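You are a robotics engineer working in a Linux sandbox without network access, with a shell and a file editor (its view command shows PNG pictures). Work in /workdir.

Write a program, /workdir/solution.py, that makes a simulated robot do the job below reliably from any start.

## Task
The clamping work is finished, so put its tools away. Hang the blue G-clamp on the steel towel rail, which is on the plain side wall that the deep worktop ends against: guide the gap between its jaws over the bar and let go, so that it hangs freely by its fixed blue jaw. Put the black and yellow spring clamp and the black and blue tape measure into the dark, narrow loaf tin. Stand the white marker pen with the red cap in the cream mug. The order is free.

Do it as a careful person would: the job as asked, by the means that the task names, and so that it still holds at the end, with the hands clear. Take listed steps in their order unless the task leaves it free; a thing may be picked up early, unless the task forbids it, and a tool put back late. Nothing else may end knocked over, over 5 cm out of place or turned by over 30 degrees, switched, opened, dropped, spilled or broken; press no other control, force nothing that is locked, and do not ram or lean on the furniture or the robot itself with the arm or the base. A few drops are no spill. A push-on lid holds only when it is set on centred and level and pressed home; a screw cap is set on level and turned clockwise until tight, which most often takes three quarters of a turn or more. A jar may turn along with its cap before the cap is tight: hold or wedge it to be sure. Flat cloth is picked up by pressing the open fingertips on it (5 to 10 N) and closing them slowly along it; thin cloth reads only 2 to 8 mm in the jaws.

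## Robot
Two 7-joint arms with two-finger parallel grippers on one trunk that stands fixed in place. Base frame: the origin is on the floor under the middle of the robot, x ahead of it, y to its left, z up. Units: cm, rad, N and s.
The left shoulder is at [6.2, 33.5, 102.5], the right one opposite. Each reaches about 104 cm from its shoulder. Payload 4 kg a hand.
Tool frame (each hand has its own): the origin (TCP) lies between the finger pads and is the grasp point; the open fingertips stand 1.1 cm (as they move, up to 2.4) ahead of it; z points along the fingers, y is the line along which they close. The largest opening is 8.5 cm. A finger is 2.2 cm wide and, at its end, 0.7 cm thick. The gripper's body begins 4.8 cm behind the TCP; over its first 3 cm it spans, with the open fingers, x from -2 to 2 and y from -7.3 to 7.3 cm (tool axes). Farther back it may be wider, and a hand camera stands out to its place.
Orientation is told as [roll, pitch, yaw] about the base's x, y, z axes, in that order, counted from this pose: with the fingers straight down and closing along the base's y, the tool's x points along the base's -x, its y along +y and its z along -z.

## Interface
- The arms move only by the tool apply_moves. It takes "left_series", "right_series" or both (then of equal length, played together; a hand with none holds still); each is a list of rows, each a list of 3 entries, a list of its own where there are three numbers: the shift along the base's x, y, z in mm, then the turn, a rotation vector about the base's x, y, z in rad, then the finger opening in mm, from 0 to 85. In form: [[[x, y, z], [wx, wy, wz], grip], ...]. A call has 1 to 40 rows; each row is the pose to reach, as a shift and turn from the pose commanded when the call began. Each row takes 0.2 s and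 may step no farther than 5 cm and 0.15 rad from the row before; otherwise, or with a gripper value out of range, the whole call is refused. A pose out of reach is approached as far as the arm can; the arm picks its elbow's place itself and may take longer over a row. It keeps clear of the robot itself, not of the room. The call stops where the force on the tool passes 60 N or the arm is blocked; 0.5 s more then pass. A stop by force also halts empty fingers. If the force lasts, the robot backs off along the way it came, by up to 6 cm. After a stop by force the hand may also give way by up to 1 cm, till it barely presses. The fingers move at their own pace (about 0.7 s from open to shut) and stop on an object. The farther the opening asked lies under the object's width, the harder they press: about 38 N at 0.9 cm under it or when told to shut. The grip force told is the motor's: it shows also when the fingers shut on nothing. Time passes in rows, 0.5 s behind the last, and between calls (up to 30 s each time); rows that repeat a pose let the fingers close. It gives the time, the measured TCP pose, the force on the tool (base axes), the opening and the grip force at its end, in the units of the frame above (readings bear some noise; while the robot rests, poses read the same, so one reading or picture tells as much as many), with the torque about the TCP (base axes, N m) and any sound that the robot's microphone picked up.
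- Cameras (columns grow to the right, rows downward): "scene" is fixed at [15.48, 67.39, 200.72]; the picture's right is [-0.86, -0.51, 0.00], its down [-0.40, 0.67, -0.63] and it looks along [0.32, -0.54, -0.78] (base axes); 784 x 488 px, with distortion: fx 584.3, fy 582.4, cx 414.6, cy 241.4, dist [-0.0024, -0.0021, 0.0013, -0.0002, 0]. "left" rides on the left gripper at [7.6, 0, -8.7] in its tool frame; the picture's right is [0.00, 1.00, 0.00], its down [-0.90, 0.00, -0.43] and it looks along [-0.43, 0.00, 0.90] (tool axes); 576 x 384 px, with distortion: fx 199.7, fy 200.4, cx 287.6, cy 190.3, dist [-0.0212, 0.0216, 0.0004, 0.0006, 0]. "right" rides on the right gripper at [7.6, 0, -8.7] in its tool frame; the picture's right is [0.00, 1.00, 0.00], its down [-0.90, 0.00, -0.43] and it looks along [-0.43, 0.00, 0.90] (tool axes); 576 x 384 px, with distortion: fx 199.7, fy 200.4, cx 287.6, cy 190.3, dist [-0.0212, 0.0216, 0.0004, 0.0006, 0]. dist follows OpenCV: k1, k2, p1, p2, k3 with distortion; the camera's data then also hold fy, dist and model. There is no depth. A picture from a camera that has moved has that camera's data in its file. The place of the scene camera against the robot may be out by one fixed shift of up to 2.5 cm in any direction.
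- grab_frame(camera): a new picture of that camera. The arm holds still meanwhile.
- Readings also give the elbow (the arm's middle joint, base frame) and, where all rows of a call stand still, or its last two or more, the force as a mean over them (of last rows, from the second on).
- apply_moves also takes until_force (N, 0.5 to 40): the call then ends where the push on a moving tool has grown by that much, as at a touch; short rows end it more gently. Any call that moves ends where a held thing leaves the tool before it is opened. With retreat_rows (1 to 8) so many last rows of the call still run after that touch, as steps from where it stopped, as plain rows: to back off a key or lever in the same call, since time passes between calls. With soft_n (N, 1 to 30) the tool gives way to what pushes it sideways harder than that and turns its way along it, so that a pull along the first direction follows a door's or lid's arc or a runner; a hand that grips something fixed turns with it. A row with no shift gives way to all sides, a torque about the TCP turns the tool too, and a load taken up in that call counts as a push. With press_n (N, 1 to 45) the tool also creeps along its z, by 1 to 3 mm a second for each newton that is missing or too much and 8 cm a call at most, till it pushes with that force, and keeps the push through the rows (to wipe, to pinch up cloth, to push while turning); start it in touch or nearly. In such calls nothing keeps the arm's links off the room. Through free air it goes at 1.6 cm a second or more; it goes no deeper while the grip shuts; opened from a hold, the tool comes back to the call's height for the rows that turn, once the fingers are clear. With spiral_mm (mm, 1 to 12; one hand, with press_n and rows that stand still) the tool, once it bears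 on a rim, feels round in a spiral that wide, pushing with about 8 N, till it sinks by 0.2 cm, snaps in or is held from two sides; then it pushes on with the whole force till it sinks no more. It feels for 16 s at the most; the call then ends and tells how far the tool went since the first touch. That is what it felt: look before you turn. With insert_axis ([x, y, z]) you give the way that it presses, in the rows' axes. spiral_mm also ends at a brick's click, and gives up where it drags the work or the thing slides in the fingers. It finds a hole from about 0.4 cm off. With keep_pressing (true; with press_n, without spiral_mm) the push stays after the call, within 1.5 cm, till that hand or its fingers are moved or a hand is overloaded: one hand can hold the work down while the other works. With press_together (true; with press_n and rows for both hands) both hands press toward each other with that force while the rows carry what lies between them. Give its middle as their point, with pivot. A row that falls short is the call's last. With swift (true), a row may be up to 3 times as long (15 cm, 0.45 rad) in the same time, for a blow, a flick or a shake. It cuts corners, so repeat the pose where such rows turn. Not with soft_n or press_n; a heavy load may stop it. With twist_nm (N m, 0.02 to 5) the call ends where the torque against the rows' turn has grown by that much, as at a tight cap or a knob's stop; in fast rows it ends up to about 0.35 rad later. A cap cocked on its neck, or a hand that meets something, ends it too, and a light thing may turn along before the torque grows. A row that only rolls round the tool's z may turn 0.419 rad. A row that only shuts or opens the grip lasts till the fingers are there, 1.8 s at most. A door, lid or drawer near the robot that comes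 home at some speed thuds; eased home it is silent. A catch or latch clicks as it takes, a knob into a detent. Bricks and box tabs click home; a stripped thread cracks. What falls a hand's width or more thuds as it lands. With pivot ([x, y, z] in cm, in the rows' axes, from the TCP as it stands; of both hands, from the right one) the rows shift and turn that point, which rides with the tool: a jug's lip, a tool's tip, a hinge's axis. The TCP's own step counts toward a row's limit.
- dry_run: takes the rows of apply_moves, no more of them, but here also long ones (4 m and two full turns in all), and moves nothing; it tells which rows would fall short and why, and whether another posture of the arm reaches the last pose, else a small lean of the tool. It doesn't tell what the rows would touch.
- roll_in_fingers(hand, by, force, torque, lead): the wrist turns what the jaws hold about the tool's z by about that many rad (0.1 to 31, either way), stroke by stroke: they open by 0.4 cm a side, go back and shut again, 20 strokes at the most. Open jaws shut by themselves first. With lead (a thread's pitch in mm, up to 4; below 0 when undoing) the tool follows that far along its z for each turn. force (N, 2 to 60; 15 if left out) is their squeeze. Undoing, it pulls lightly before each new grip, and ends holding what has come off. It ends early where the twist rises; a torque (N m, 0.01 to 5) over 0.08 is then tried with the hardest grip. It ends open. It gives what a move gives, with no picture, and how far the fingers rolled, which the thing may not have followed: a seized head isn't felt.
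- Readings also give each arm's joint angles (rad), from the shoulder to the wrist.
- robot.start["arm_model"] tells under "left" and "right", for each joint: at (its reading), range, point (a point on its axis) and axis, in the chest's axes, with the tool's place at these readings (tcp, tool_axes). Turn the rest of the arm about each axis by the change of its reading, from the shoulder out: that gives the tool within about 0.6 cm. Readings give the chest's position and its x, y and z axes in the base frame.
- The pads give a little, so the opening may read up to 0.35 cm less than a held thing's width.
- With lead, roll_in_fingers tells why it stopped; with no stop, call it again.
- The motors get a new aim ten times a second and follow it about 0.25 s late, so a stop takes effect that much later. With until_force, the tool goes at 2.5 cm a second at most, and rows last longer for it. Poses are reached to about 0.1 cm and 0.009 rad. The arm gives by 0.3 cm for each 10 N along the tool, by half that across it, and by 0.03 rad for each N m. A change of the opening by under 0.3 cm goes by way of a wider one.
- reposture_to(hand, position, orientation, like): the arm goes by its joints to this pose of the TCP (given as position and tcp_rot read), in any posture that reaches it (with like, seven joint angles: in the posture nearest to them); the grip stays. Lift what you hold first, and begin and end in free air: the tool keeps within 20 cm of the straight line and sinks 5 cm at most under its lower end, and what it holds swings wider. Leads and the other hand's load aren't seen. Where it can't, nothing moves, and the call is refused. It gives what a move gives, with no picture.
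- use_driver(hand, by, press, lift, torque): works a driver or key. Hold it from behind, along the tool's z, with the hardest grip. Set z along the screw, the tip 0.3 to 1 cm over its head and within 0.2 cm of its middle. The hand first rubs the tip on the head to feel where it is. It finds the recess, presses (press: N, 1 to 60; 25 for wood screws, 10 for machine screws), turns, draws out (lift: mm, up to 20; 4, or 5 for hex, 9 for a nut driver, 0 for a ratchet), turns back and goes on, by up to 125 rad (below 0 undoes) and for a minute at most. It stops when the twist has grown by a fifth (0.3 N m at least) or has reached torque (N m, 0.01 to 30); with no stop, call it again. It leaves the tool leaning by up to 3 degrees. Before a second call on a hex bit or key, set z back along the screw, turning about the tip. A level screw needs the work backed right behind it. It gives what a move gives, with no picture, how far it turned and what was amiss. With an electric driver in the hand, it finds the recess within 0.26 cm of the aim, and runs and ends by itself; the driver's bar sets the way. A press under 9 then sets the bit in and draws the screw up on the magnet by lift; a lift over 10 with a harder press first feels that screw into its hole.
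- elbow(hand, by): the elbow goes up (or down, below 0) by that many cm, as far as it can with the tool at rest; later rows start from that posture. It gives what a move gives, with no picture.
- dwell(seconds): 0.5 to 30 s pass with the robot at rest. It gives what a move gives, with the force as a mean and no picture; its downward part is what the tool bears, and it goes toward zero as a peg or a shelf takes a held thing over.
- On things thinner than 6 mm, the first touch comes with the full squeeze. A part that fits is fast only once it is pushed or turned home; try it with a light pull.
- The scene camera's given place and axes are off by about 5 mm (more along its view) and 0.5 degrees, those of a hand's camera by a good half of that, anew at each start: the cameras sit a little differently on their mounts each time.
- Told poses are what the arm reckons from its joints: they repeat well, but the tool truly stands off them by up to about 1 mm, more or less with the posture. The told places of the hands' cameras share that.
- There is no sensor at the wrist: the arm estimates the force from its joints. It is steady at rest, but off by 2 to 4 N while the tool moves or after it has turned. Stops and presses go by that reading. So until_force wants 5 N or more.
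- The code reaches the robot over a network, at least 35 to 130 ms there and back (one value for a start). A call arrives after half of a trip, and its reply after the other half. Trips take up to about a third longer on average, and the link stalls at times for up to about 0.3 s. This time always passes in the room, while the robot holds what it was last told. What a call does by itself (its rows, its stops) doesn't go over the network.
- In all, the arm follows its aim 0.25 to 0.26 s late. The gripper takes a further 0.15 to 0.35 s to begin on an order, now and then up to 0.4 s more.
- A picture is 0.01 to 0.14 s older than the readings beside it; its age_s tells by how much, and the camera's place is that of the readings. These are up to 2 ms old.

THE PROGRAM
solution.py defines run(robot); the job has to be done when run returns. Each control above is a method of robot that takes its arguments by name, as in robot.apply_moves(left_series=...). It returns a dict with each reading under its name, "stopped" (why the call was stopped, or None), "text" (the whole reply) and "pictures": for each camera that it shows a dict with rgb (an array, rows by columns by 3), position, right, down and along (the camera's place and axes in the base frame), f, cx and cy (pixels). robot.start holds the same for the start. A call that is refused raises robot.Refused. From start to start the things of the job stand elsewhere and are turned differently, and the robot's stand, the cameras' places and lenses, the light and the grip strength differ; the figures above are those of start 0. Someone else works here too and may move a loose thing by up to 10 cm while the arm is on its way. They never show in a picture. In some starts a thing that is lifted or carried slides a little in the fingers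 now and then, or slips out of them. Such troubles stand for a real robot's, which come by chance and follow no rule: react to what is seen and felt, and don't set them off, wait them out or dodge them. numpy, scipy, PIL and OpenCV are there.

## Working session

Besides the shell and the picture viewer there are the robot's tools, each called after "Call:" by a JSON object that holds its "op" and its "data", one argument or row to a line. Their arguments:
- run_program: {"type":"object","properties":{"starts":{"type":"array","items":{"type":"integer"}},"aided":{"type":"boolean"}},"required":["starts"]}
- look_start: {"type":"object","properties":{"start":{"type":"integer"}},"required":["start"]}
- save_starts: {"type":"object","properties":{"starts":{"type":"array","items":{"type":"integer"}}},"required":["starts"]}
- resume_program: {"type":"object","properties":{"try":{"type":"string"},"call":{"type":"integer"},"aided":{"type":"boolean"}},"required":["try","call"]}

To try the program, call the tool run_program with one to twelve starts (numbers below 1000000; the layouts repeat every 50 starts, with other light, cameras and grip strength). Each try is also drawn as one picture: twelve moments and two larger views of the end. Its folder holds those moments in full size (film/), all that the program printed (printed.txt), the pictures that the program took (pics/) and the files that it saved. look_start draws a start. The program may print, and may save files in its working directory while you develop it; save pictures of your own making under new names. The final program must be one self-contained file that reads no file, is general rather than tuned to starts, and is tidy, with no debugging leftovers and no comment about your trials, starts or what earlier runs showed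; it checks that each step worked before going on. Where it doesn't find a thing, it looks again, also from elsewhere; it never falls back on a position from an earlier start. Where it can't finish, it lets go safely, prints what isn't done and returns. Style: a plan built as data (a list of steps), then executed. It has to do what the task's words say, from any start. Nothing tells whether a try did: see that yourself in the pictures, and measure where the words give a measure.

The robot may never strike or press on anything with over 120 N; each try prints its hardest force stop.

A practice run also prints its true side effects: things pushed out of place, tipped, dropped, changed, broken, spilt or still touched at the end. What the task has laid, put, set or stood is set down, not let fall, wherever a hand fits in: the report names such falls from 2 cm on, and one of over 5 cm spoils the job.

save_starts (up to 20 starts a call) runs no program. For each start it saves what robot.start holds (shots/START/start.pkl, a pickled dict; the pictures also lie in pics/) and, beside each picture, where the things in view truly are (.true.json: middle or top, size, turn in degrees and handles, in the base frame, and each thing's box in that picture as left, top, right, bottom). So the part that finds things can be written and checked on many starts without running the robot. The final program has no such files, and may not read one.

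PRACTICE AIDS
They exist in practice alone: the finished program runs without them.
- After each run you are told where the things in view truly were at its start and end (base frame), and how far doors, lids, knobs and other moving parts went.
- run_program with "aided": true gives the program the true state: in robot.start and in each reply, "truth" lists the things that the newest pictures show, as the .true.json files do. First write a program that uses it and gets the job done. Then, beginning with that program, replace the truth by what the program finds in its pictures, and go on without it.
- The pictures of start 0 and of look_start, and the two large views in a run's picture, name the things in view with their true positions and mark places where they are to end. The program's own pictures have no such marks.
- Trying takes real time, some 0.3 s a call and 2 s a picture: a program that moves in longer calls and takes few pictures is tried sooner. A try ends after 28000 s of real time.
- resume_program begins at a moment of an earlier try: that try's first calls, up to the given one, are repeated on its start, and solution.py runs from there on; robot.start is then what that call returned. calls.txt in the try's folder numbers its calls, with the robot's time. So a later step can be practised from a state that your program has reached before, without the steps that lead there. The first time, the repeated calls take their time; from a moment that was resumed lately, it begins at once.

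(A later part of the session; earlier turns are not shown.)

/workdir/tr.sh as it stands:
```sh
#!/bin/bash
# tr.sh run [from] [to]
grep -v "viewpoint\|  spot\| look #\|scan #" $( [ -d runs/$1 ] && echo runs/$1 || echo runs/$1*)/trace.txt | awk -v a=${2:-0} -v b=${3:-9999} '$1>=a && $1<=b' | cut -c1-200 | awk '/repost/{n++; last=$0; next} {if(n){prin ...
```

Call:
{"op": "run_program", "data": {
  "starts": [2,3,4,6,8,9,12,15,17,28,29,31],
  "aided": true
}}

```text
start 2: the program ran to its end; ended at 757 s after 321 calls; force stops 0; side effects: g clamp on the floor; picture: runs/019_start2/film.png
truly, at the start (base frame, cm): spring clamp middle [77.7, -0.2, 91.2], turned -90.0 degrees; loaf tin middle [89.0, 10.0, 93.5], turned -90.0 degrees; tape measure middle [76.0, 17.3, 93.3], turned 46.0 degrees; marker pen middle [76.3, 46.8, 90.9], turned -120.0 degrees; g clamp middle [83.9, -27.1, 91.3], turned -123.0 degrees; towel rail top [35.0, -67.5, 110.7], turned -90.0 degrees
truly, at the end (base frame, cm): spring clamp middle [89.3, 13.0, 91.7], turned 84.0 degrees; loaf tin middle [89.0, 10.1, 93.5], turned -90.0 degrees; tape measure middle [89.6, 3.7, 93.7], turned -5.0 degrees; marker pen middle [86.9, 50.6, 97.4], turned -25.0 degrees; mug top [87.0, 50.4, 90.7], turned -7.0 degrees; g clamp middle [38.0, -3.7, 0.9], turned 117.0 degrees; towel rail top [35.0, -67.5, 110.7], turned -90.0 degrees
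truly, parts that move: spare battery release button turns from 0 (shut) to 14 (open) degrees: -0 at the start, -0 to -0 on the way, -0 at the end; spray bottle trigger turns from 0 (shut) to 20 (open) degrees: -0 at the start, -0 to -0 on the way, -0 at the end; top tool drawer slides from 0 (shut) to 420 (open) mm: 0 at the start, 0 to 0 on the way, 0 at the end; second tool drawer slides from 0 (shut) to 420 (open) mm: 0 at the start, 0 to 0 on the way, 0 at the end; meter dial turns from 0 (shut) to 165 (open) degrees: 0 at the start, 0 to 0 on the way, 0 at the end
hang the G-clamp on the towel rail: the G-clamp left the fingers
hang the G-clamp on the towel rail: the G-clamp left the fingers
hang the G-clamp on the towel rail: the G-clamp left the fingers
hang the G-clamp on the towel rail: the right hand has no way to the towel rail any more
hang the G-clamp on the towel rail: the right hand ended 1.4 cm and 0.02 rad off its aim
set down what is held: the right hand ended 2.0 cm and 0.03 rad off its aim
set down what is held: the G-clamp left the fingers
put the tape measure into the loaf tin: the left hand met something 3.1 cm before its aim
put the tape measure into the loaf tin: the left hand met something 3.0 cm before its aim
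hang the G-clamp on the towel rail: the G-clamp was not found
hang the G-clamp on the towel rail: the G-clamp was not found
Not done: hang the G-clamp on the towel rail
sim time 757 pictures 82

start 3: the program ran to its end; ended at 460 s after 190 calls; force stops 0; side effects: none; picture: runs/019_start3/film.png
truly, at the start (base frame, cm): spring clamp middle [62.7, 14.9, 91.2], turned -90.0 degrees; loaf tin middle [74.0, 25.0, 93.5], turned -90.0 degrees; tape measure middle [61.8, 36.1, 93.3], turned -5.0 degrees; marker pen middle [61.5, 62.0, 90.9], turned 122.0 degrees; mug top [58.9, 44.9, 90.7], turned 84.0 degrees; g clamp middle [66.5, -15.5, 91.3], turned 81.0 degrees; towel rail top [20.0, -52.5, 110.7], turned -90.0 degrees; mug middle [59.1, 46.7, 94.7], turned 84.0 degrees
truly, at the end (base frame, cm): spring clamp middle [73.9, 27.9, 91.7], turned 83.0 degrees; loaf tin middle [74.0, 25.0, 93.5], turned -90.0 degrees; tape measure middle [74.4, 18.4, 93.7], turned -1.0 degrees; marker pen middle [58.8, 45.2, 97.4], turned 81.0 degrees; g clamp middle [20.7, -53.1, 103.2], turned -83.0 degrees; towel rail top [20.0, -52.5, 110.7], turned -90.0 degrees
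truly, parts that move: spare battery release button turns from 0 (shut) to 14 (open) degrees: -0 at the start, -0 to -0 on the way, -0 at the end; meter dial turns from 0 (shut) to 165 (open) degrees: 0 at the start, 0 to 0 on the way, 0 at the end; spray bottle trigger turns from 0 (shut) to 20 (open) degrees: -0 at the start, -0 to -0 on the way, -0 at the end; top tool drawer slides from 0 (shut) to 420 (open) mm: 0 at the start, 0 to 0 on the way, 0 at the end
put the spring clamp into the loaf tin: the spring clamp left the fingers
put the spring clamp into the loaf tin: the left hand ended 8.2 cm and 0.00 rad off its aim
All the tools are put away.
sim time 460 pictures 48

start 4: the program ran to its end; ended at 515 s after 223 calls; force stops 0; side effects: none; picture: runs/019_start4/film.png
truly, at the start (base frame, cm): spring clamp middle [57.7, -5.2, 91.2], turned -90.0 degrees; loaf tin middle [69.0, 5.0, 93.5], turned -90.0 degrees; tape measure middle [54.8, 12.8, 93.3], turned -29.0 degrees; marker pen middle [56.2, 34.4, 90.9], turned 150.0 degrees; mug top [69.8, 32.1, 90.7], turned -89.0 degrees; g clamp middle [62.4, -31.2, 91.3], turned 70.0 degrees; towel rail top [15.0, -72.5, 110.7], turned -90.0 degrees
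truly, at the end (base frame, cm): spring clamp middle [67.5, 6.8, 91.6], turned 88.0 degrees; loaf tin middle [69.1, 5.0, 93.5], turned -90.0 degrees; tape measure middle [69.6, -3.9, 93.7], turned 1.0 degrees; marker pen middle [69.7, 31.7, 97.4], turned -46.0 degrees; mug top [69.8, 32.1, 90.7], turned -89.0 degrees; g clamp middle [20.8, -73.0, 103.2], turned -63.0 degrees; towel rail top [15.0, -72.5, 110.7], turned -90.0 degrees
truly, parts that move: spare battery release button turns from 0 (shut) to 14 (open) degrees: -0 at the start, -0 to -0 on the way, -0 at the end; meter dial turns from 0 (shut) to 165 (open) degrees: 0 at the start, 0 to 0 on the way, 0 at the end; top tool drawer slides from 0 (shut) to 420 (open) mm: 0 at the start, 0 to 0 on the way, 0 at the end
hang the G-clamp on the towel rail: the G-clamp left the fingers
hang the G-clamp on the towel rail: the G-clamp is no longer where it was
All the tools are put away.
sim time 515 pictures 56

start 6: the program ran to its end; ended at 619 s after 259 calls; force stops 0; side effects: none; picture: runs/019_start6/film.png
truly, at the start (base frame, cm): spring clamp middle [44.4, 37.2, 91.2], turned -45.0 degrees; loaf tin middle [45.2, 52.3, 93.5], turned -45.0 degrees; tape measure middle [34.7, 46.6, 93.3], turned 162.0 degrees; marker pen middle [21.6, 55.3, 90.9], turned -68.0 degrees; mug top [17.1, 70.3, 90.7], turned 78.0 degrees; g clamp middle [66.2, 21.8, 91.3], turned -41.0 degrees; towel rail top [61.9, -40.6, 110.7], turned -45.0 degrees; 13 amp fuse middle [41.6, 68.2, 90.3], turned 35.0 degrees; mug middle [17.5, 72.0, 94.7], turned 78.0 degrees; flat bit middle [60.0, 52.6, 90.3], turned -5.0 degrees; left batten screw middle [68.9, 44.9, 93.2], turned -45.0 degrees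; scorched heating element middle [56.3, 68.4, 91.4], turned -75.0 degrees
truly, at the end (base frame, cm): spring clamp middle [41.1, 52.0, 93.6], turned 137.0 degrees; loaf tin middle [45.2, 52.3, 93.5], turned -45.0 degrees; tape measure middle [48.7, 48.6, 93.7], turned 45.0 degrees; marker pen middle [18.7, 69.8, 97.2], turned -23.0 degrees; mug top [17.1, 70.3, 90.7], turned 78.0 degrees; g clamp middle [58.1, -45.1, 103.2], turned -33.0 degrees; towel rail top [61.9, -40.6, 110.7], turned -45.0 degrees
truly, parts that move: meter dial turns from 0 (shut) to 165 (open) degrees: 0 at the start, 0 to 0 on the way, 0 at the end; cleaning cupboard left door turns from 0 (shut) to 100 (open) degrees: 0 at the start, 0 to 0 on the way, 0 at the end; spare battery release button turns from 0 (shut) to 14 (open) degrees: -0 at the start, -0 to -0 on the way, -0 at the end; top tool drawer slides from 0 (shut) to 420 (open) mm: 0 at the start, 0 to 0 on the way, 0 at the end; second tool drawer slides from 0 (shut) to 420 (open) mm: 0 at the start, 0 to 0 on the way, 0 at the end; direction switch slides from -4 (shut) to 4 (open) mm: -0 at the start, -0 to -0 on the way, -0 at the end; driver chuck turns from 0 (shut) to 360 (open) degrees: -0 at the start, -0 to -0 on the way, -0 at the end
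hang the G-clamp on the towel rail: the G-clamp is no longer where it was
put the spring clamp into the loaf tin: the loaf tin is no longer where it was
put the spring clamp into the loaf tin: the loaf tin was not found
All the tools are put away.
sim time 619 pictures 66

start 8: the program ran to its end; ended at 416 s after 173 calls; force stops 0; side effects: none; picture: runs/019_start8/film.png
truly, at the start (base frame, cm): spring clamp middle [44.4, 37.2, 91.2], turned -45.0 degrees; loaf tin middle [45.3, 52.3, 93.5], turned -45.0 degrees; tape measure middle [28.6, 47.5, 93.3], turned -177.0 degrees; marker pen middle [6.2, 69.5, 90.9], turned 119.0 degrees; mug top [22.3, 73.5, 90.7], turned 165.0 degrees; g clamp middle [65.6, 23.6, 91.3], turned 63.0 degrees; towel rail top [61.9, -40.7, 110.7], turned -45.0 degrees
truly, at the end (base frame, cm): spring clamp middle [41.5, 52.8, 91.6], turned 127.0 degrees; loaf tin middle [44.8, 51.6, 93.5], turned -48.0 degrees; tape measure middle [49.3, 45.1, 93.7], turned -142.0 degrees; marker pen middle [21.2, 74.9, 97.3], turned 135.0 degrees; mug top [22.3, 73.5, 90.7], turned 165.0 degrees; g clamp middle [54.9, -48.6, 103.2], turned -72.0 degrees; towel rail top [61.9, -40.7, 110.7], turned -45.0 degrees
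truly, parts that move: spare battery release button turns from 0 (shut) to 14 (open) degrees: -0 at the start, -0 to -0 on the way, -0 at the end; meter dial turns from 0 (shut) to 165 (open) degrees: 0 at the start, 0 to 0 on the way, 0 at the end; top tool drawer slides from 0 (shut) to 420 (open) mm: 0 at the start, 0 to 0 on the way, 0 at the end
stand the marker pen in the mug: the marker pen is no longer where it was
All the tools are put away.
sim time 416 pictures 44

start 9: the program ran to its end; ended at 443 s after 184 calls; force stops 0; side effects: none; picture: runs/019_start9/film.png
truly, at the start (base frame, cm): spring clamp middle [47.9, 40.7, 91.2], turned -45.0 degrees; loaf tin middle [48.8, 55.9, 93.5], turned -45.0 degrees; tape measure middle [31.5, 52.9, 93.3], turned -157.0 degrees; marker pen middle [14.0, 69.7, 90.9], turned -67.0 degrees; mug top [28.0, 70.7, 90.7], turned 75.0 degrees; g clamp middle [71.1, 20.8, 91.3], turned 137.0 degrees; towel rail top [65.4, -37.1, 110.7], turned -45.0 degrees; mug middle [28.5, 72.4, 94.7], turned 75.0 degrees; flat bit middle [63.6, 56.2, 90.3], turned -5.0 degrees; 13 amp fuse middle [45.1, 71.7, 90.3], turned 35.0 degrees
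truly, at the end (base frame, cm): spring clamp middle [48.3, 59.8, 91.7], turned -42.0 degrees; loaf tin middle [48.8, 55.9, 93.5], turned -45.0 degrees; tape measure middle [54.1, 50.2, 95.1], turned 135.0 degrees; marker pen middle [29.7, 70.5, 97.2], turned -8.0 degrees; mug top [28.0, 70.7, 90.7], turned 75.0 degrees; g clamp middle [73.3, -29.9, 103.2], turned -66.0 degrees; towel rail top [65.4, -37.1, 110.7], turned -45.0 degrees
truly, parts that move: spare battery release button turns from 0 (shut) to 14 (open) degrees: -0 at the start, -0 to -0 on the way, -0 at the end; spray bottle trigger turns from 0 (shut) to 20 (open) degrees: -0 at the start, -0 to -0 on the way, -0 at the end; meter dial turns from 0 (shut) to 165 (open) degrees: 0 at the start, 0 to 0 on the way, 0 at the end; top tool drawer slides from 0 (shut) to 420 (open) mm: 0 at the start, 0 to 0 on the way, 0 at the end; second tool drawer slides from 0 (shut) to 420 (open) mm: 0 at the start, 0 to 0 on the way, 0 at the end
put the tape measure into the loaf tin: the tape measure is no longer where it was
All the tools are put away.
sim time 443 pictures 44

start 12: the program ran to its end; ended at 385 s after 170 calls; force stops 0; side effects: none; picture: runs/019_start12/film.png
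truly, at the start (base frame, cm): spring clamp middle [67.7, -10.1, 91.2], turned -90.0 degrees; loaf tin middle [79.0, 0.0, 93.5], turned -90.0 degrees; tape measure middle [74.6, 18.0, 93.3], turned 88.0 degrees; marker pen middle [73.5, 27.0, 90.9], turned -22.0 degrees; mug top [80.7, 37.8, 90.7], turned 104.0 degrees; g clamp middle [71.8, -34.7, 91.3], turned 112.0 degrees; towel rail top [25.0, -77.5, 110.7], turned -90.0 degrees
truly, at the end (base frame, cm): spring clamp middle [78.3, 1.9, 91.6], turned 81.0 degrees; loaf tin middle [79.0, 0.0, 93.5], turned -90.0 degrees; tape measure middle [79.9, -8.3, 93.7], turned 171.0 degrees; marker pen middle [81.5, 36.3, 97.3], turned -55.0 degrees; mug top [80.7, 37.8, 90.7], turned 104.0 degrees; g clamp middle [18.5, -78.0, 103.2], turned -121.0 degrees; towel rail top [25.0, -77.5, 110.7], turned -90.0 degrees
truly, parts that move: spare battery release button turns from 0 (shut) to 14 (open) degrees: -0 at the start, -0 to -0 on the way, -0 at the end; top tool drawer slides from 0 (shut) to 420 (open) mm: 0 at the start, 0 to 0 on the way, 0 at the end; meter dial turns from 0 (shut) to 165 (open) degrees: 0 at the start, 0 to 0 on the way, 0 at the end
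put the tape measure into the loaf tin: the loaf tin is no longer where it was
All the tools are put away.
sim time 385 pictures 43

start 15: the program ran to its end; ended at 666 s after 294 calls; force stops 0; side effects: none; picture: runs/019_start15/film.png
truly, at the start (base frame, cm): spring clamp middle [47.9, 47.8, 91.2], turned -45.0 degrees; loaf tin middle [48.8, 63.0, 93.5], turned -45.0 degrees; tape measure middle [29.9, 60.9, 93.3], turned -143.0 degrees; marker pen middle [21.7, 72.2, 90.9], turned -1.0 degrees; g clamp middle [66.5, 32.8, 91.3], turned 173.0 degrees; towel rail top [65.4, -30.0, 110.7], turned -45.0 degrees; flat bit middle [63.6, 63.2, 90.3], turned -5.0 degrees
truly, at the end (base frame, cm): spring clamp middle [52.6, 62.6, 91.6], turned -45.0 degrees; loaf tin middle [48.8, 63.0, 93.5], turned -45.0 degrees; tape measure middle [43.8, 67.7, 93.7], turned 135.0 degrees; marker pen middle [26.6, 87.9, 97.4], turned 2.0 degrees; g clamp middle [61.5, -34.7, 103.2], turned -31.0 degrees; towel rail top [65.4, -30.0, 110.7], turned -45.0 degrees
truly, parts that move: meter dial turns from 0 (shut) to 165 (open) degrees: 0 at the start, 0 to 0 on the way, 0 at the end; top tool drawer slides from 0 (shut) to 420 (open) mm: 0 at the start, 0 to 0 on the way, 0 at the end; spare battery release button turns from 0 (shut) to 14 (open) degrees: -0 at the start, -0 to -0 on the way, -0 at the end; spray bottle trigger turns from 0 (shut) to 20 (open) degrees: -0 at the start, -0 to -0 on the way, -0 at the end; second tool drawer slides from 0 (shut) to 420 (open) mm: 0 at the start, 0 to 0 on the way, 0 at the end
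hang the G-clamp on the towel rail: the left hand has no way to the towel rail any more
put the spring clamp into the loaf tin: the loaf tin is no longer where it was
put the spring clamp into the loaf tin: the loaf tin was not found
All the tools are put away.
sim time 666 pictures 66

start 17: the program ran to its end; ended at 1053 s after 357 calls; force stops 0; side effects: none; picture: runs/019_start17/film.png
truly, at the start (base frame, cm): spring clamp middle [66.4, 13.9, 91.2], turned 145.0 degrees; loaf tin middle [62.9, 34.6, 93.5], turned -45.0 degrees; tape measure middle [49.5, 33.1, 93.3], turned -39.0 degrees; marker pen middle [45.3, 41.6, 90.9], turned 53.0 degrees; mug top [41.9, 54.0, 90.7], turned -45.0 degrees; g clamp middle [86.8, -2.0, 91.3], turned 114.0 degrees; towel rail top [79.5, -58.3, 110.7], turned -45.0 degrees
truly, at the end (base frame, cm): spring clamp middle [63.4, 31.0, 91.6], turned 136.0 degrees; loaf tin middle [62.9, 34.6, 93.5], turned -45.0 degrees; tape measure middle [51.3, 32.0, 93.3], turned -41.0 degrees; marker pen middle [41.4, 52.3, 97.3], turned -92.0 degrees; mug top [41.9, 54.0, 90.7], turned -47.0 degrees; g clamp middle [80.1, -58.5, 103.2], turned -46.0 degrees; towel rail top [79.5, -58.3, 110.7], turned -45.0 degrees; mug middle [43.1, 52.7, 94.7], turned -47.0 degrees
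truly, parts that move: spare battery release button turns from 0 (shut) to 14 (open) degrees: -0 at the start, -0 to -0 on the way, -0 at the end; spray bottle trigger turns from 0 (shut) to 20 (open) degrees: -0 at the start, -0 to -0 on the way, -0 at the end; top tool drawer slides from 0 (shut) to 420 (open) mm: 0 at the start, 0 to 0 on the way, 0 at the end; second tool drawer slides from 0 (shut) to 420 (open) mm: 0 at the start, 0 to 0 on the way, 0 at the end; meter dial turns from 0 (shut) to 165 (open) degrees: 0 at the start, 0 to 0 on the way, 0 at the end
hang the G-clamp on the towel rail: the G-clamp left the fingers
put the tape measure into the loaf tin: the fingers shut to 7.2 cm where the tape measure should be 6.6 cm wide
put the tape measure into the loaf tin: the fingers shut to 7.2 cm where the tape measure should be 6.6 cm wide
put the tape measure into the loaf tin: the fingers shut to 7.2 cm where the tape measure should be 6.6 cm wide
put the tape measure into the loaf tin: the fingers shut to 7.2 cm where the tape measure should be 6.6 cm wide
put the tape measure into the loaf tin: the fingers shut to 7.2 cm where the tape measure should be 6.6 cm wide
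stand the marker pen in the mug: the marker pen left the fingers
stand the marker pen in the mug: the left hand ended 8.4 cm and 0.01 rad off its aim
put the tape measure into the loaf tin: the fingers shut to 7.2 cm where the tape measure should be 6.6 cm wide
put the tape measure into the loaf tin: the fingers shut to 7.2 cm where the tape measure should be 6.6 cm wide
put the tape measure into the loaf tin: the fingers shut to 7.2 cm where the tape measure should be 6.6 cm wide
put the tape measure into the loaf tin: the fingers shut to 7.2 cm where the tape measure should be 6.6 cm wide
put the tape measure into the loaf tin: the fingers shut to 7.2 cm where the tape measure should be 6.6 cm wide
put the tape measure into the loaf tin: the fingers shut to 7.2 cm where the tape measure should be 6.6 cm wide
put the tape measure into the loaf tin: the fingers shut to 7.2 cm where the tape measure should be 6.6 cm wide
put the tape measure into the loaf tin: the fingers shut to 7.2 cm where the tape measure should be 6.6 cm wide
put the tape measure into the loaf tin: the fingers shut to 7.2 cm where the tape measure should be 6.6 cm wide
put the tape measure into the loaf tin: the fingers shut to 7.2 cm where the tape measure should be 6.6 cm wide
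Not done: put the tape measure into the loaf tin
sim time 1053 pictures 79

start 28: the program ran to its end; ended at 472 s after 185 calls; force stops 0; side effects: none; picture: runs/019_start28/film.png
truly, at the start (base frame, cm): spring clamp middle [44.4, 44.2, 91.2], turned -45.0 degrees; loaf tin middle [45.3, 59.4, 93.5], turned -45.0 degrees; tape measure middle [29.0, 51.1, 93.3], turned 132.0 degrees; marker pen middle [23.1, 69.7, 90.9], turned 57.0 degrees; g clamp middle [65.1, 31.9, 91.3], turned 65.0 degrees; towel rail top [61.9, -33.6, 110.7], turned -45.0 degrees; flat bit middle [60.1, 59.7, 90.3], turned -5.0 degrees; 13 amp fuse middle [41.6, 75.3, 90.3], turned 35.0 degrees; left batten screw middle [68.9, 52.0, 93.2], turned -45.0 degrees
truly, at the end (base frame, cm): spring clamp middle [41.9, 60.0, 91.6], turned 135.0 degrees; loaf tin middle [45.3, 59.4, 93.5], turned -45.0 degrees; tape measure middle [51.8, 54.1, 93.7], turned 46.0 degrees; marker pen middle [6.8, 76.6, 97.4], turned 153.0 degrees; mug top [6.8, 76.2, 90.7], turned -12.0 degrees; g clamp middle [57.8, -38.4, 103.2], turned -35.0 degrees; towel rail top [61.9, -33.6, 110.7], turned -45.0 degrees
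truly, parts that move: spare battery release button turns from 0 (shut) to 14 (open) degrees: -0 at the start, -0 to -0 on the way, -0 at the end; top tool drawer slides from 0 (shut) to 420 (open) mm: 0 at the start, 0 to 0 on the way, 0 at the end; second tool drawer slides from 0 (shut) to 420 (open) mm: 0 at the start, 0 to 0 on the way, 0 at the end; meter dial turns from 0 (shut) to 165 (open) degrees: 0 at the start, 0 to 0 on the way, 0 at the end
All the tools are put away.
sim time 472 pictures 45

start 29: the program ran to its end; ended at 636 s after 256 calls; force stops 0; side effects: none; picture: runs/019_start29/film.png
truly, at the start (base frame, cm): spring clamp middle [52.7, 4.9, 91.2], turned -90.0 degrees; loaf tin middle [64.0, 15.0, 93.5], turned -90.0 degrees; tape measure middle [49.3, 19.0, 93.3], turned -90.0 degrees; marker pen middle [57.8, 41.5, 90.9], turned 177.0 degrees; mug top [63.3, 52.5, 90.7], turned -2.0 degrees; g clamp middle [54.7, -17.4, 91.3], turned 79.0 degrees; towel rail top [10.0, -62.5, 110.7], turned -90.0 degrees; support batten middle [75.5, -18.0, 92.2], turned -90.0 degrees
truly, at the end (base frame, cm): spring clamp middle [62.0, 18.0, 91.6], turned 90.0 degrees; loaf tin middle [64.0, 15.0, 93.5], turned -90.0 degrees; tape measure middle [64.3, 6.6, 93.7], turned 180.0 degrees; marker pen middle [62.9, 52.7, 97.4], turned -29.0 degrees; g clamp middle [15.3, -63.0, 103.2], turned -85.0 degrees; towel rail top [10.0, -62.5, 110.7], turned -90.0 degrees
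truly, parts that move: spare battery release button turns from 0 (shut) to 14 (open) degrees: -0 at the start, -0 to -0 on the way, -0 at the end; meter dial turns from 0 (shut) to 165 (open) degrees: 0 at the start, 0 to 0 on the way, 0 at the end; top tool drawer slides from 0 (shut) to 420 (open) mm: 0 at the start, 0 to 0 on the way, 0 at the end; spray bottle trigger turns from 0 (shut) to 20 (open) degrees: -0 at the start, -0 to -0 on the way, -0 at the end
hang the G-clamp on the towel rail: the left hand has no way to the towel rail in this grasp
stand the marker pen in the mug: the pictures do not show the marker pen at the mug
All the tools are put away.
sim time 636 pictures 63

start 31: the program ran to its end; ended at 880 s after 338 calls; force stops 0; side effects: none; picture: runs/019_start31/film.png
truly, at the start (base frame, cm): spring clamp middle [62.1, 19.5, 91.2], turned -45.0 degrees; loaf tin middle [62.9, 34.6, 93.5], turned -45.0 degrees; tape measure middle [45.6, 28.3, 93.3], turned 132.0 degrees; marker pen middle [41.2, 40.4, 90.9], turned -54.0 degrees; mug top [35.6, 58.8, 90.7], turned 64.0 degrees; g clamp middle [84.3, 2.4, 91.3], turned 171.0 degrees; towel rail top [79.5, -58.3, 110.7], turned -45.0 degrees; mug middle [36.4, 60.4, 94.7], turned 64.0 degrees; 13 amp fuse middle [59.3, 50.5, 90.3], turned 35.0 degrees
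truly, at the end (base frame, cm): spring clamp middle [65.8, 34.0, 91.6], turned -44.0 degrees; loaf tin middle [62.5, 34.3, 93.5], turned -43.0 degrees; tape measure middle [58.4, 37.3, 93.1], turned -146.0 degrees; marker pen middle [35.5, 57.3, 97.2], turned -91.0 degrees; g clamp middle [79.9, -58.7, 103.2], turned -42.0 degrees; towel rail top [79.5, -58.3, 110.7], turned -45.0 degrees
truly, parts that move: spare battery release button turns from 0 (shut) to 14 (open) degrees: -0 at the start, -0 to -0 on the way, -0 at the end; meter dial turns from 0 (shut) to 165 (open) degrees: 0 at the start, 0 to 0 on the way, 0 at the end; top tool drawer slides from 0 (shut) to 420 (open) mm: 0 at the start, 0 to 0 on the way, 0 at the end; second tool drawer slides from 0 (shut) to 420 (open) mm: 0 at the start, 0 to 0 on the way, 0 at the end
put the tape measure into the loaf tin: the tape measure left the fingers
put the tape measure into the loaf tin: the fingers shut to 7.4 cm where the tape measure should be 6.6 cm wide
put the tape measure into the loaf tin: the fingers shut to 7.4 cm where the tape measure should be 6.6 cm wide
put the tape measure into the loaf tin: the fingers shut to 7.4 cm where the tape measure should be 6.6 cm wide
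put the tape measure into the loaf tin: the fingers shut to 7.4 cm where the tape measure should be 6.6 cm wide
stand the marker pen in the mug: the marker pen left the fingers
put the tape measure into the loaf tin: the fingers shut to 7.2 cm where the tape measure should be 6.6 cm wide
put the tape measure into the loaf tin: the fingers shut to 7.2 cm where the tape measure should be 6.6 cm wide
put the tape measure into the loaf tin: the fingers shut to 7.2 cm where the tape measure should be 6.6 cm wide
put the tape measure into the loaf tin: the fingers shut to 7.2 cm where the tape measure should be 6.6 cm wide
put the tape measure into the loaf tin: the fingers shut to 7.2 cm where the tape measure should be 6.6 cm wide
put the tape measure into the loaf tin: the fingers shut to 7.2 cm where the tape measure should be 6.6 cm wide
All the tools are put away.
sim time 880 pictures 78
```

```bash
cd /workdir; t=$(grep "===== hang" runs/019_start2/trace.txt | head -1 | awk '{print $1}'); e=$(grep "===== put the spring" runs/019_start2/trace.txt | head -1 | awk '{print $1}'); ./tr.sh 019_start2 $t $e | cut -c1-190
```

```text
 56.2 18 repost l (73.4 17.1 112.5 y-9) w8.50/0 F [1. 6. 3.] x1
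 56.2 21 ===== True
 56.2 21 ===== hang the G-clamp on the towel rail
 56.2 27 PICK G-clamp right c12.4 lean36 w7.7 at[-0.4 1. -0.3] z[-0.59 -0. -0.81] y[-0. 1. 0.]
 73.9 27 repost r (84.4 -27.9 103.9 y64) w8.50/0 F [-6. 3. 4.] x3
 78.7 28 mv r (82.9 -30.5 95.9 y57) w8.50/0 F [ 0. 1. -0.] 
 78.7 28 confirm #10r G-clamp True
 82.5 28 mv r (84.5 -28.0 91.8 y57) w8.50/0 F [ 0. -1. -1.] 
 84.6 28 mv r (84.5 -28.1 91.9 y57) w7.67/21 F [-2. -0. 2.] 
 86.5 28 mv r (84.4 -28.1 94.8 y57) w7.60/20 F [-1. -0. -4.] 
 90.4 28 !!!!! hang the G-clamp on the towel rail: the G-clamp left the fingers
 94.4 30 mv r (84.5 -28.1 104.5 y65) w8.50/0 F [-1. -3. 2.] 
 97.4 31 repost r (77.7 -22.9 112.2 y42) w8.50/0 F [-1. -0. 3.] x1
 97.4 34 PICK G-clamp right c4.8 lean13 w7.7 at[-0.3 1. 0.2] z[-0.21 -0. 0.98] y[-0. -1. -0.]
 102.4 34 repost r (77.9 -17.8 104.2 y76) w8.50/0 F [-0. -0. 0.] x1
 107.3 35 mv r (77.0 -18.7 97.0 y73) w8.50/0 F [-1. -3. -0.] 
 107.3 36 confirm #14r G-clamp True
 111.0 36 mv r (77.9 -18.0 92.2 y73) w8.50/0 F [-1. 1. -3.] 
 112.8 36 mv r (78.0 -18.0 92.3 y73) w7.63/21 F [ 1. 2. -1.] 
 116.1 36 !!!!! hang the G-clamp on the towel rail: the G-clamp left the fingers
 118.4 36 mv r (77.9 -18.0 104.2 y76) w0.00/17 F [-1. 2. -0.] 
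 122.7 38 mv r (77.9 -18.0 104.2 y76) w8.50/0 F [-2. 2. -1.] 
 124.5 38 repost r (79.6 -28.2 110.7 y73) w8.50/0 F [-2. 1. -1.] x1
 124.5 46 PICK G-clamp right c5.8 lean13 w7.7 at[0.3 1. 0.2] z[-0.21 -0. 0.98] y[-0. 1. 0.]
 144.9 46 repost r (78.1 -18.5 104.2 y-104) w8.50/0 F [ 3. 0. -3.] x4
 149.8 48 mv r (77.5 -19.3 97.0 y-107) w8.50/0 F [-2. 1. -3.] 
 149.8 48 confirm #18r G-clamp True
 153.6 48 mv r (78.3 -18.5 92.1 y-107) w8.50/0 F [ 1. -2. 3.] 
 155.6 48 mv r (78.3 -18.5 92.2 y-107) w7.63/21 F [-2. -2. 1.] 
 159.1 48 !!!!! hang the G-clamp on the towel rail: the G-clamp left the fingers
 160.8 48 mv r (78.3 -18.6 104.2 y-104) w0.00/16 F [-1. -2. 1.] 
 164.8 50 mv r (78.3 -18.6 104.1 y-104) w8.50/0 F [ 0. -1. 1.] 
 170.5 51 repost r (78.9 -14.2 112.5 y-43) w8.50/0 F [-2. -3. 4.] x2
 170.5 59 PICK G-clamp right c5.8 lean35 w2.3 at[-3.6 0.3 -0.4] z[ 0. -0.41 0.91] y[1. 0. 0.]
 179.8 59 repost r (79.8 -14.2 104.8 y-19) w8.50/0 F [-3. -3. 5.] x1
 182.8 60 mv r (79.8 -14.2 104.7 y-19) w4.36/0 F [-5. -3. 5.] 
 186.7 60 mv r (77.5 -13.4 97.1 y-19) w4.36/0 F [-1. 2. -1.] 
 186.7 61 confirm #22r G-clamp True
 190.5 61 mv r (79.8 -14.1 92.8 y-18) w4.36/0 F [-2. -1. 2.] 
 192.1 61 mv r (79.9 -14.2 92.8 y-18) w2.23/21 F [ 1. -2. 0.] 
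 196.3 61 mv r (79.5 -14.8 106.0 y-46) w2.23/21 F [ 6. -2. -8.] 
 198.2 61 mv r (79.5 -14.9 115.1 y-46) w2.23/21 F [ 3. -4. -8.] 
 198.2 62 fit_load #23r d1.28 at[-3.6 0.1 -0.3] z[-0.07 -0.35 0.93] y[ 1. -0.03 0.07]
 198.2 62 PLACE towel rail right c1.7 lean83 w2.2 (29.4 -67.6 102.9 y-90)
 204.2 63 repost r (59.1 2.0 161.3 y-56) w2.23/21 F [ 4. -3. -8.] x2
 204.2 63 REFUSED right from [-0.389, 0.264, -1.241, 1.056, 0.304, 0.244, -0.911] to [0.13, -0.05, -0.45, 1.33, 1.07, 0.34, -0.9] other [-0.026, -0.25, -0.012, 1.248, -0.009, 1.85, 1.607]
 217.9 63 repost r (46.3 -62.8 131.2 y18) w2.23/21 F [-1. -3. -1.] x5
 217.9 63 REFUSED right from [0.937, 0.026, 0.997, 1.984, 1.714, 1.206, -0.801] to [0.71, 0.71, 0.87, 2.08, 0.8, 1.86, -0.69] other [-0.026, -0.25, -0.012, 1.248, -0.009, 1.85, 1.607]
 220.1 63 repost r (33.5 -59.1 123.0 y-13) w2.23/21 F [ 0. -0. -2.] x1
 220.1 63 REFUSED right from [0.812, 0.367, 0.918, 2.03, 1.26, 1.541, -0.747] to [0.71, 0.71, 0.87, 2.08, 0.8, 1.86, -0.69] other [-0.026, -0.25, -0.012, 1.248, -0.009, 1.85, 1.607]
 225.0 63 repost r (31.1 -56.1 101.9 y-57) w1.51/21 F [-1. 1. -3.] x3
 225.0 64 fit_load #24l #25r d7.40 at[-4. 0.1 0.6] z[-0.49 -0.44 0.75] y[ 0.86 -0.1 0.5 ]
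 225.0 65 PLACE towel rail right c3.0 lean69 w1.5 (34.4 -68.5 103.1 y21)
 229.6 66 repost r (34.1 -57.2 100.8 y-38) w1.51/21 F [-2. -1. -4.] x1
 229.6 68 fit_load #26l #27r d7.85 at[-3.8 0. 0.5] z[-0.87 -0.13 0.48] y[ 0.49 -0.09 0.86]
 229.6 68 PLACE towel rail None 
 229.6 68 !!!!! hang the G-clamp on the towel rail: the right hand has no way to the towel rail any more
 229.6 69 fit_load #28r d0.00 at[-3.8 0. 0.5] z[-0.87 -0.13 0.48] y[ 0.49 -0.09 0.86]
 229.6 69 PLACE towel rail None 
 229.6 69 HANDOVER at[ 0.4 1. -1.9] z[ 0. 0. -1.] y[-0. 1. 0.]
 266.9 83 repost r (81.2 -23.0 113.6 y-68) w1.51/21 F [ 7. -3. -10.] x7
 266.9 83 REFUSED right from [-0.258, 0.599, -0.215, 1.435, -1.499, 0.585, -0.295] to [-0.05, 0.72, 0.05, 1.52, -2.17, 1.18, -0.38] other [-0.026, -0.25, -0.012, 1.248, -0.009, 1.85, 1.607]
 278.7 83 repost l (75.7 10.2 121.5 y17) w8.50/0 F [2. 7. 2.] x5
 278.7 85 fit_load #29l #30r d1.51 at[-3.5 -0. 0.4] z[-0.92 -0.11 0.38] y[ 0.4 -0.12 0.91]
 281.6 85 mv l (75.2 9.8 121.6 y24) w8.50/0 F [ 1. -1. 1.] 
 285.4 85 mv l (78.2 2.3 122.6 y23) w8.50/0 F [-1. 1. -1.] 
 288.0 85 mv l (78.2 2.4 122.6 y23) w7.52/21 F [-1. 1. -1.] 
 289.6 85 mv r (80.5 3.6 122.6 y-21) w3.49/0 F [11. -1. -5.] 
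 291.4 85 mv r (76.0 -1.1 121.1 y-20) w3.38/0 F [39. 18. -7.] 
 291.4 85 !!!!! hang the G-clamp on the towel rail: the right hand ended 1.4 cm and 0.02 rad off its aim
 291.4 85 ===== False
 291.4 85 ===== set down what is held
 296.9 87 repost r (70.7 -12.5 121.0 y-31) w3.46/0 F [ 5. -10. -7.] x1
 296.9 87 REFUSED right from [0.117, 0.499, 0.133, 1.911, -2.414, 1.203, -0.086] to [0.2, 0.65, -0.0, 1.62, -2.45, 1.03, -0.15] other [0.19, 0.806, -0.099, 1.117, -1.674, 1.121, 0.719]
 296.9 87 REFUSED right from [0.117, 0.499, 0.133, 1.911, -2.414, 1.203, -0.086] to [0.06, 0.52, 0.13, 1.87, -2.36, 1.19, -0.22] other [0.19, 0.806, -0.099, 1.117, -1.674, 1.121, 0.719]
 298.0 87 mv r (71.4 -13.2 120.6 y-29) w3.71/4 F [-12. 8. -8.] 
 298.0 87 !!!!! set down what is held: the right hand ended 2.0 cm and 0.03 rad off its aim
 302.2 88 !!!!! set down what is held: the G-clamp left the fingers
 302.2 88 ===== True
 302.2 88 ===== put the spring clamp into the loaf tin
```

```bash
cd /workdir && wc -l src/*.py && ls runs | tail -30 && cat build.sh tr.sh
```

```text
   205 src/a_geometry.py
   161 src/b_robot.py
   154 src/c_shapes.py
   227 src/d_vision.py
    81 src/e_rail.py
   129 src/f_rig.py
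   172 src/g_scene.py
   444 src/h_planner.py
   134 src/i_eyes.py
   398 src/j_job.py
  2105 total
012_start20
012_start23
012_start29
012_start37
012_start5
013_start0
014_start0
015_start0
016_start5
017_start17
018_start0
018_start1
018_start13
018_start14
018_start16
018_start23
018_start5
018_start7
019_start12
019_start15
019_start17
019_start2
019_start28
019_start29
019_start3
019_start31
019_start4
019_start6
019_start8
019_start9
#!/bin/bash
cd /workdir; cat src/*.py > solution.py
[ "$1" = dev ] && cat dev_hooks.py >> solution.py
[ -n "$2" ] && cat "$2" >> solution.py
python -c "import ast;ast.parse(open('solution.py').read())" && wc -l solution.py
#!/bin/bash
# tr.sh run [from] [to]
grep -v "viewpoint\|  spot\| look #\|scan #" $( [ -d runs/$1 ] && echo runs/$1 || echo runs/$1*)/trace.txt | awk -v a=${2:-0} -v b=${3:-9999} '$1>=a && $1<=b' | cut -c1-200 | awk '/repost/{n++; last=$0; next} {if(n){print last, "x" n; n=0} print}' | sed 's/  */ /g; s/apply_/mv/'
```

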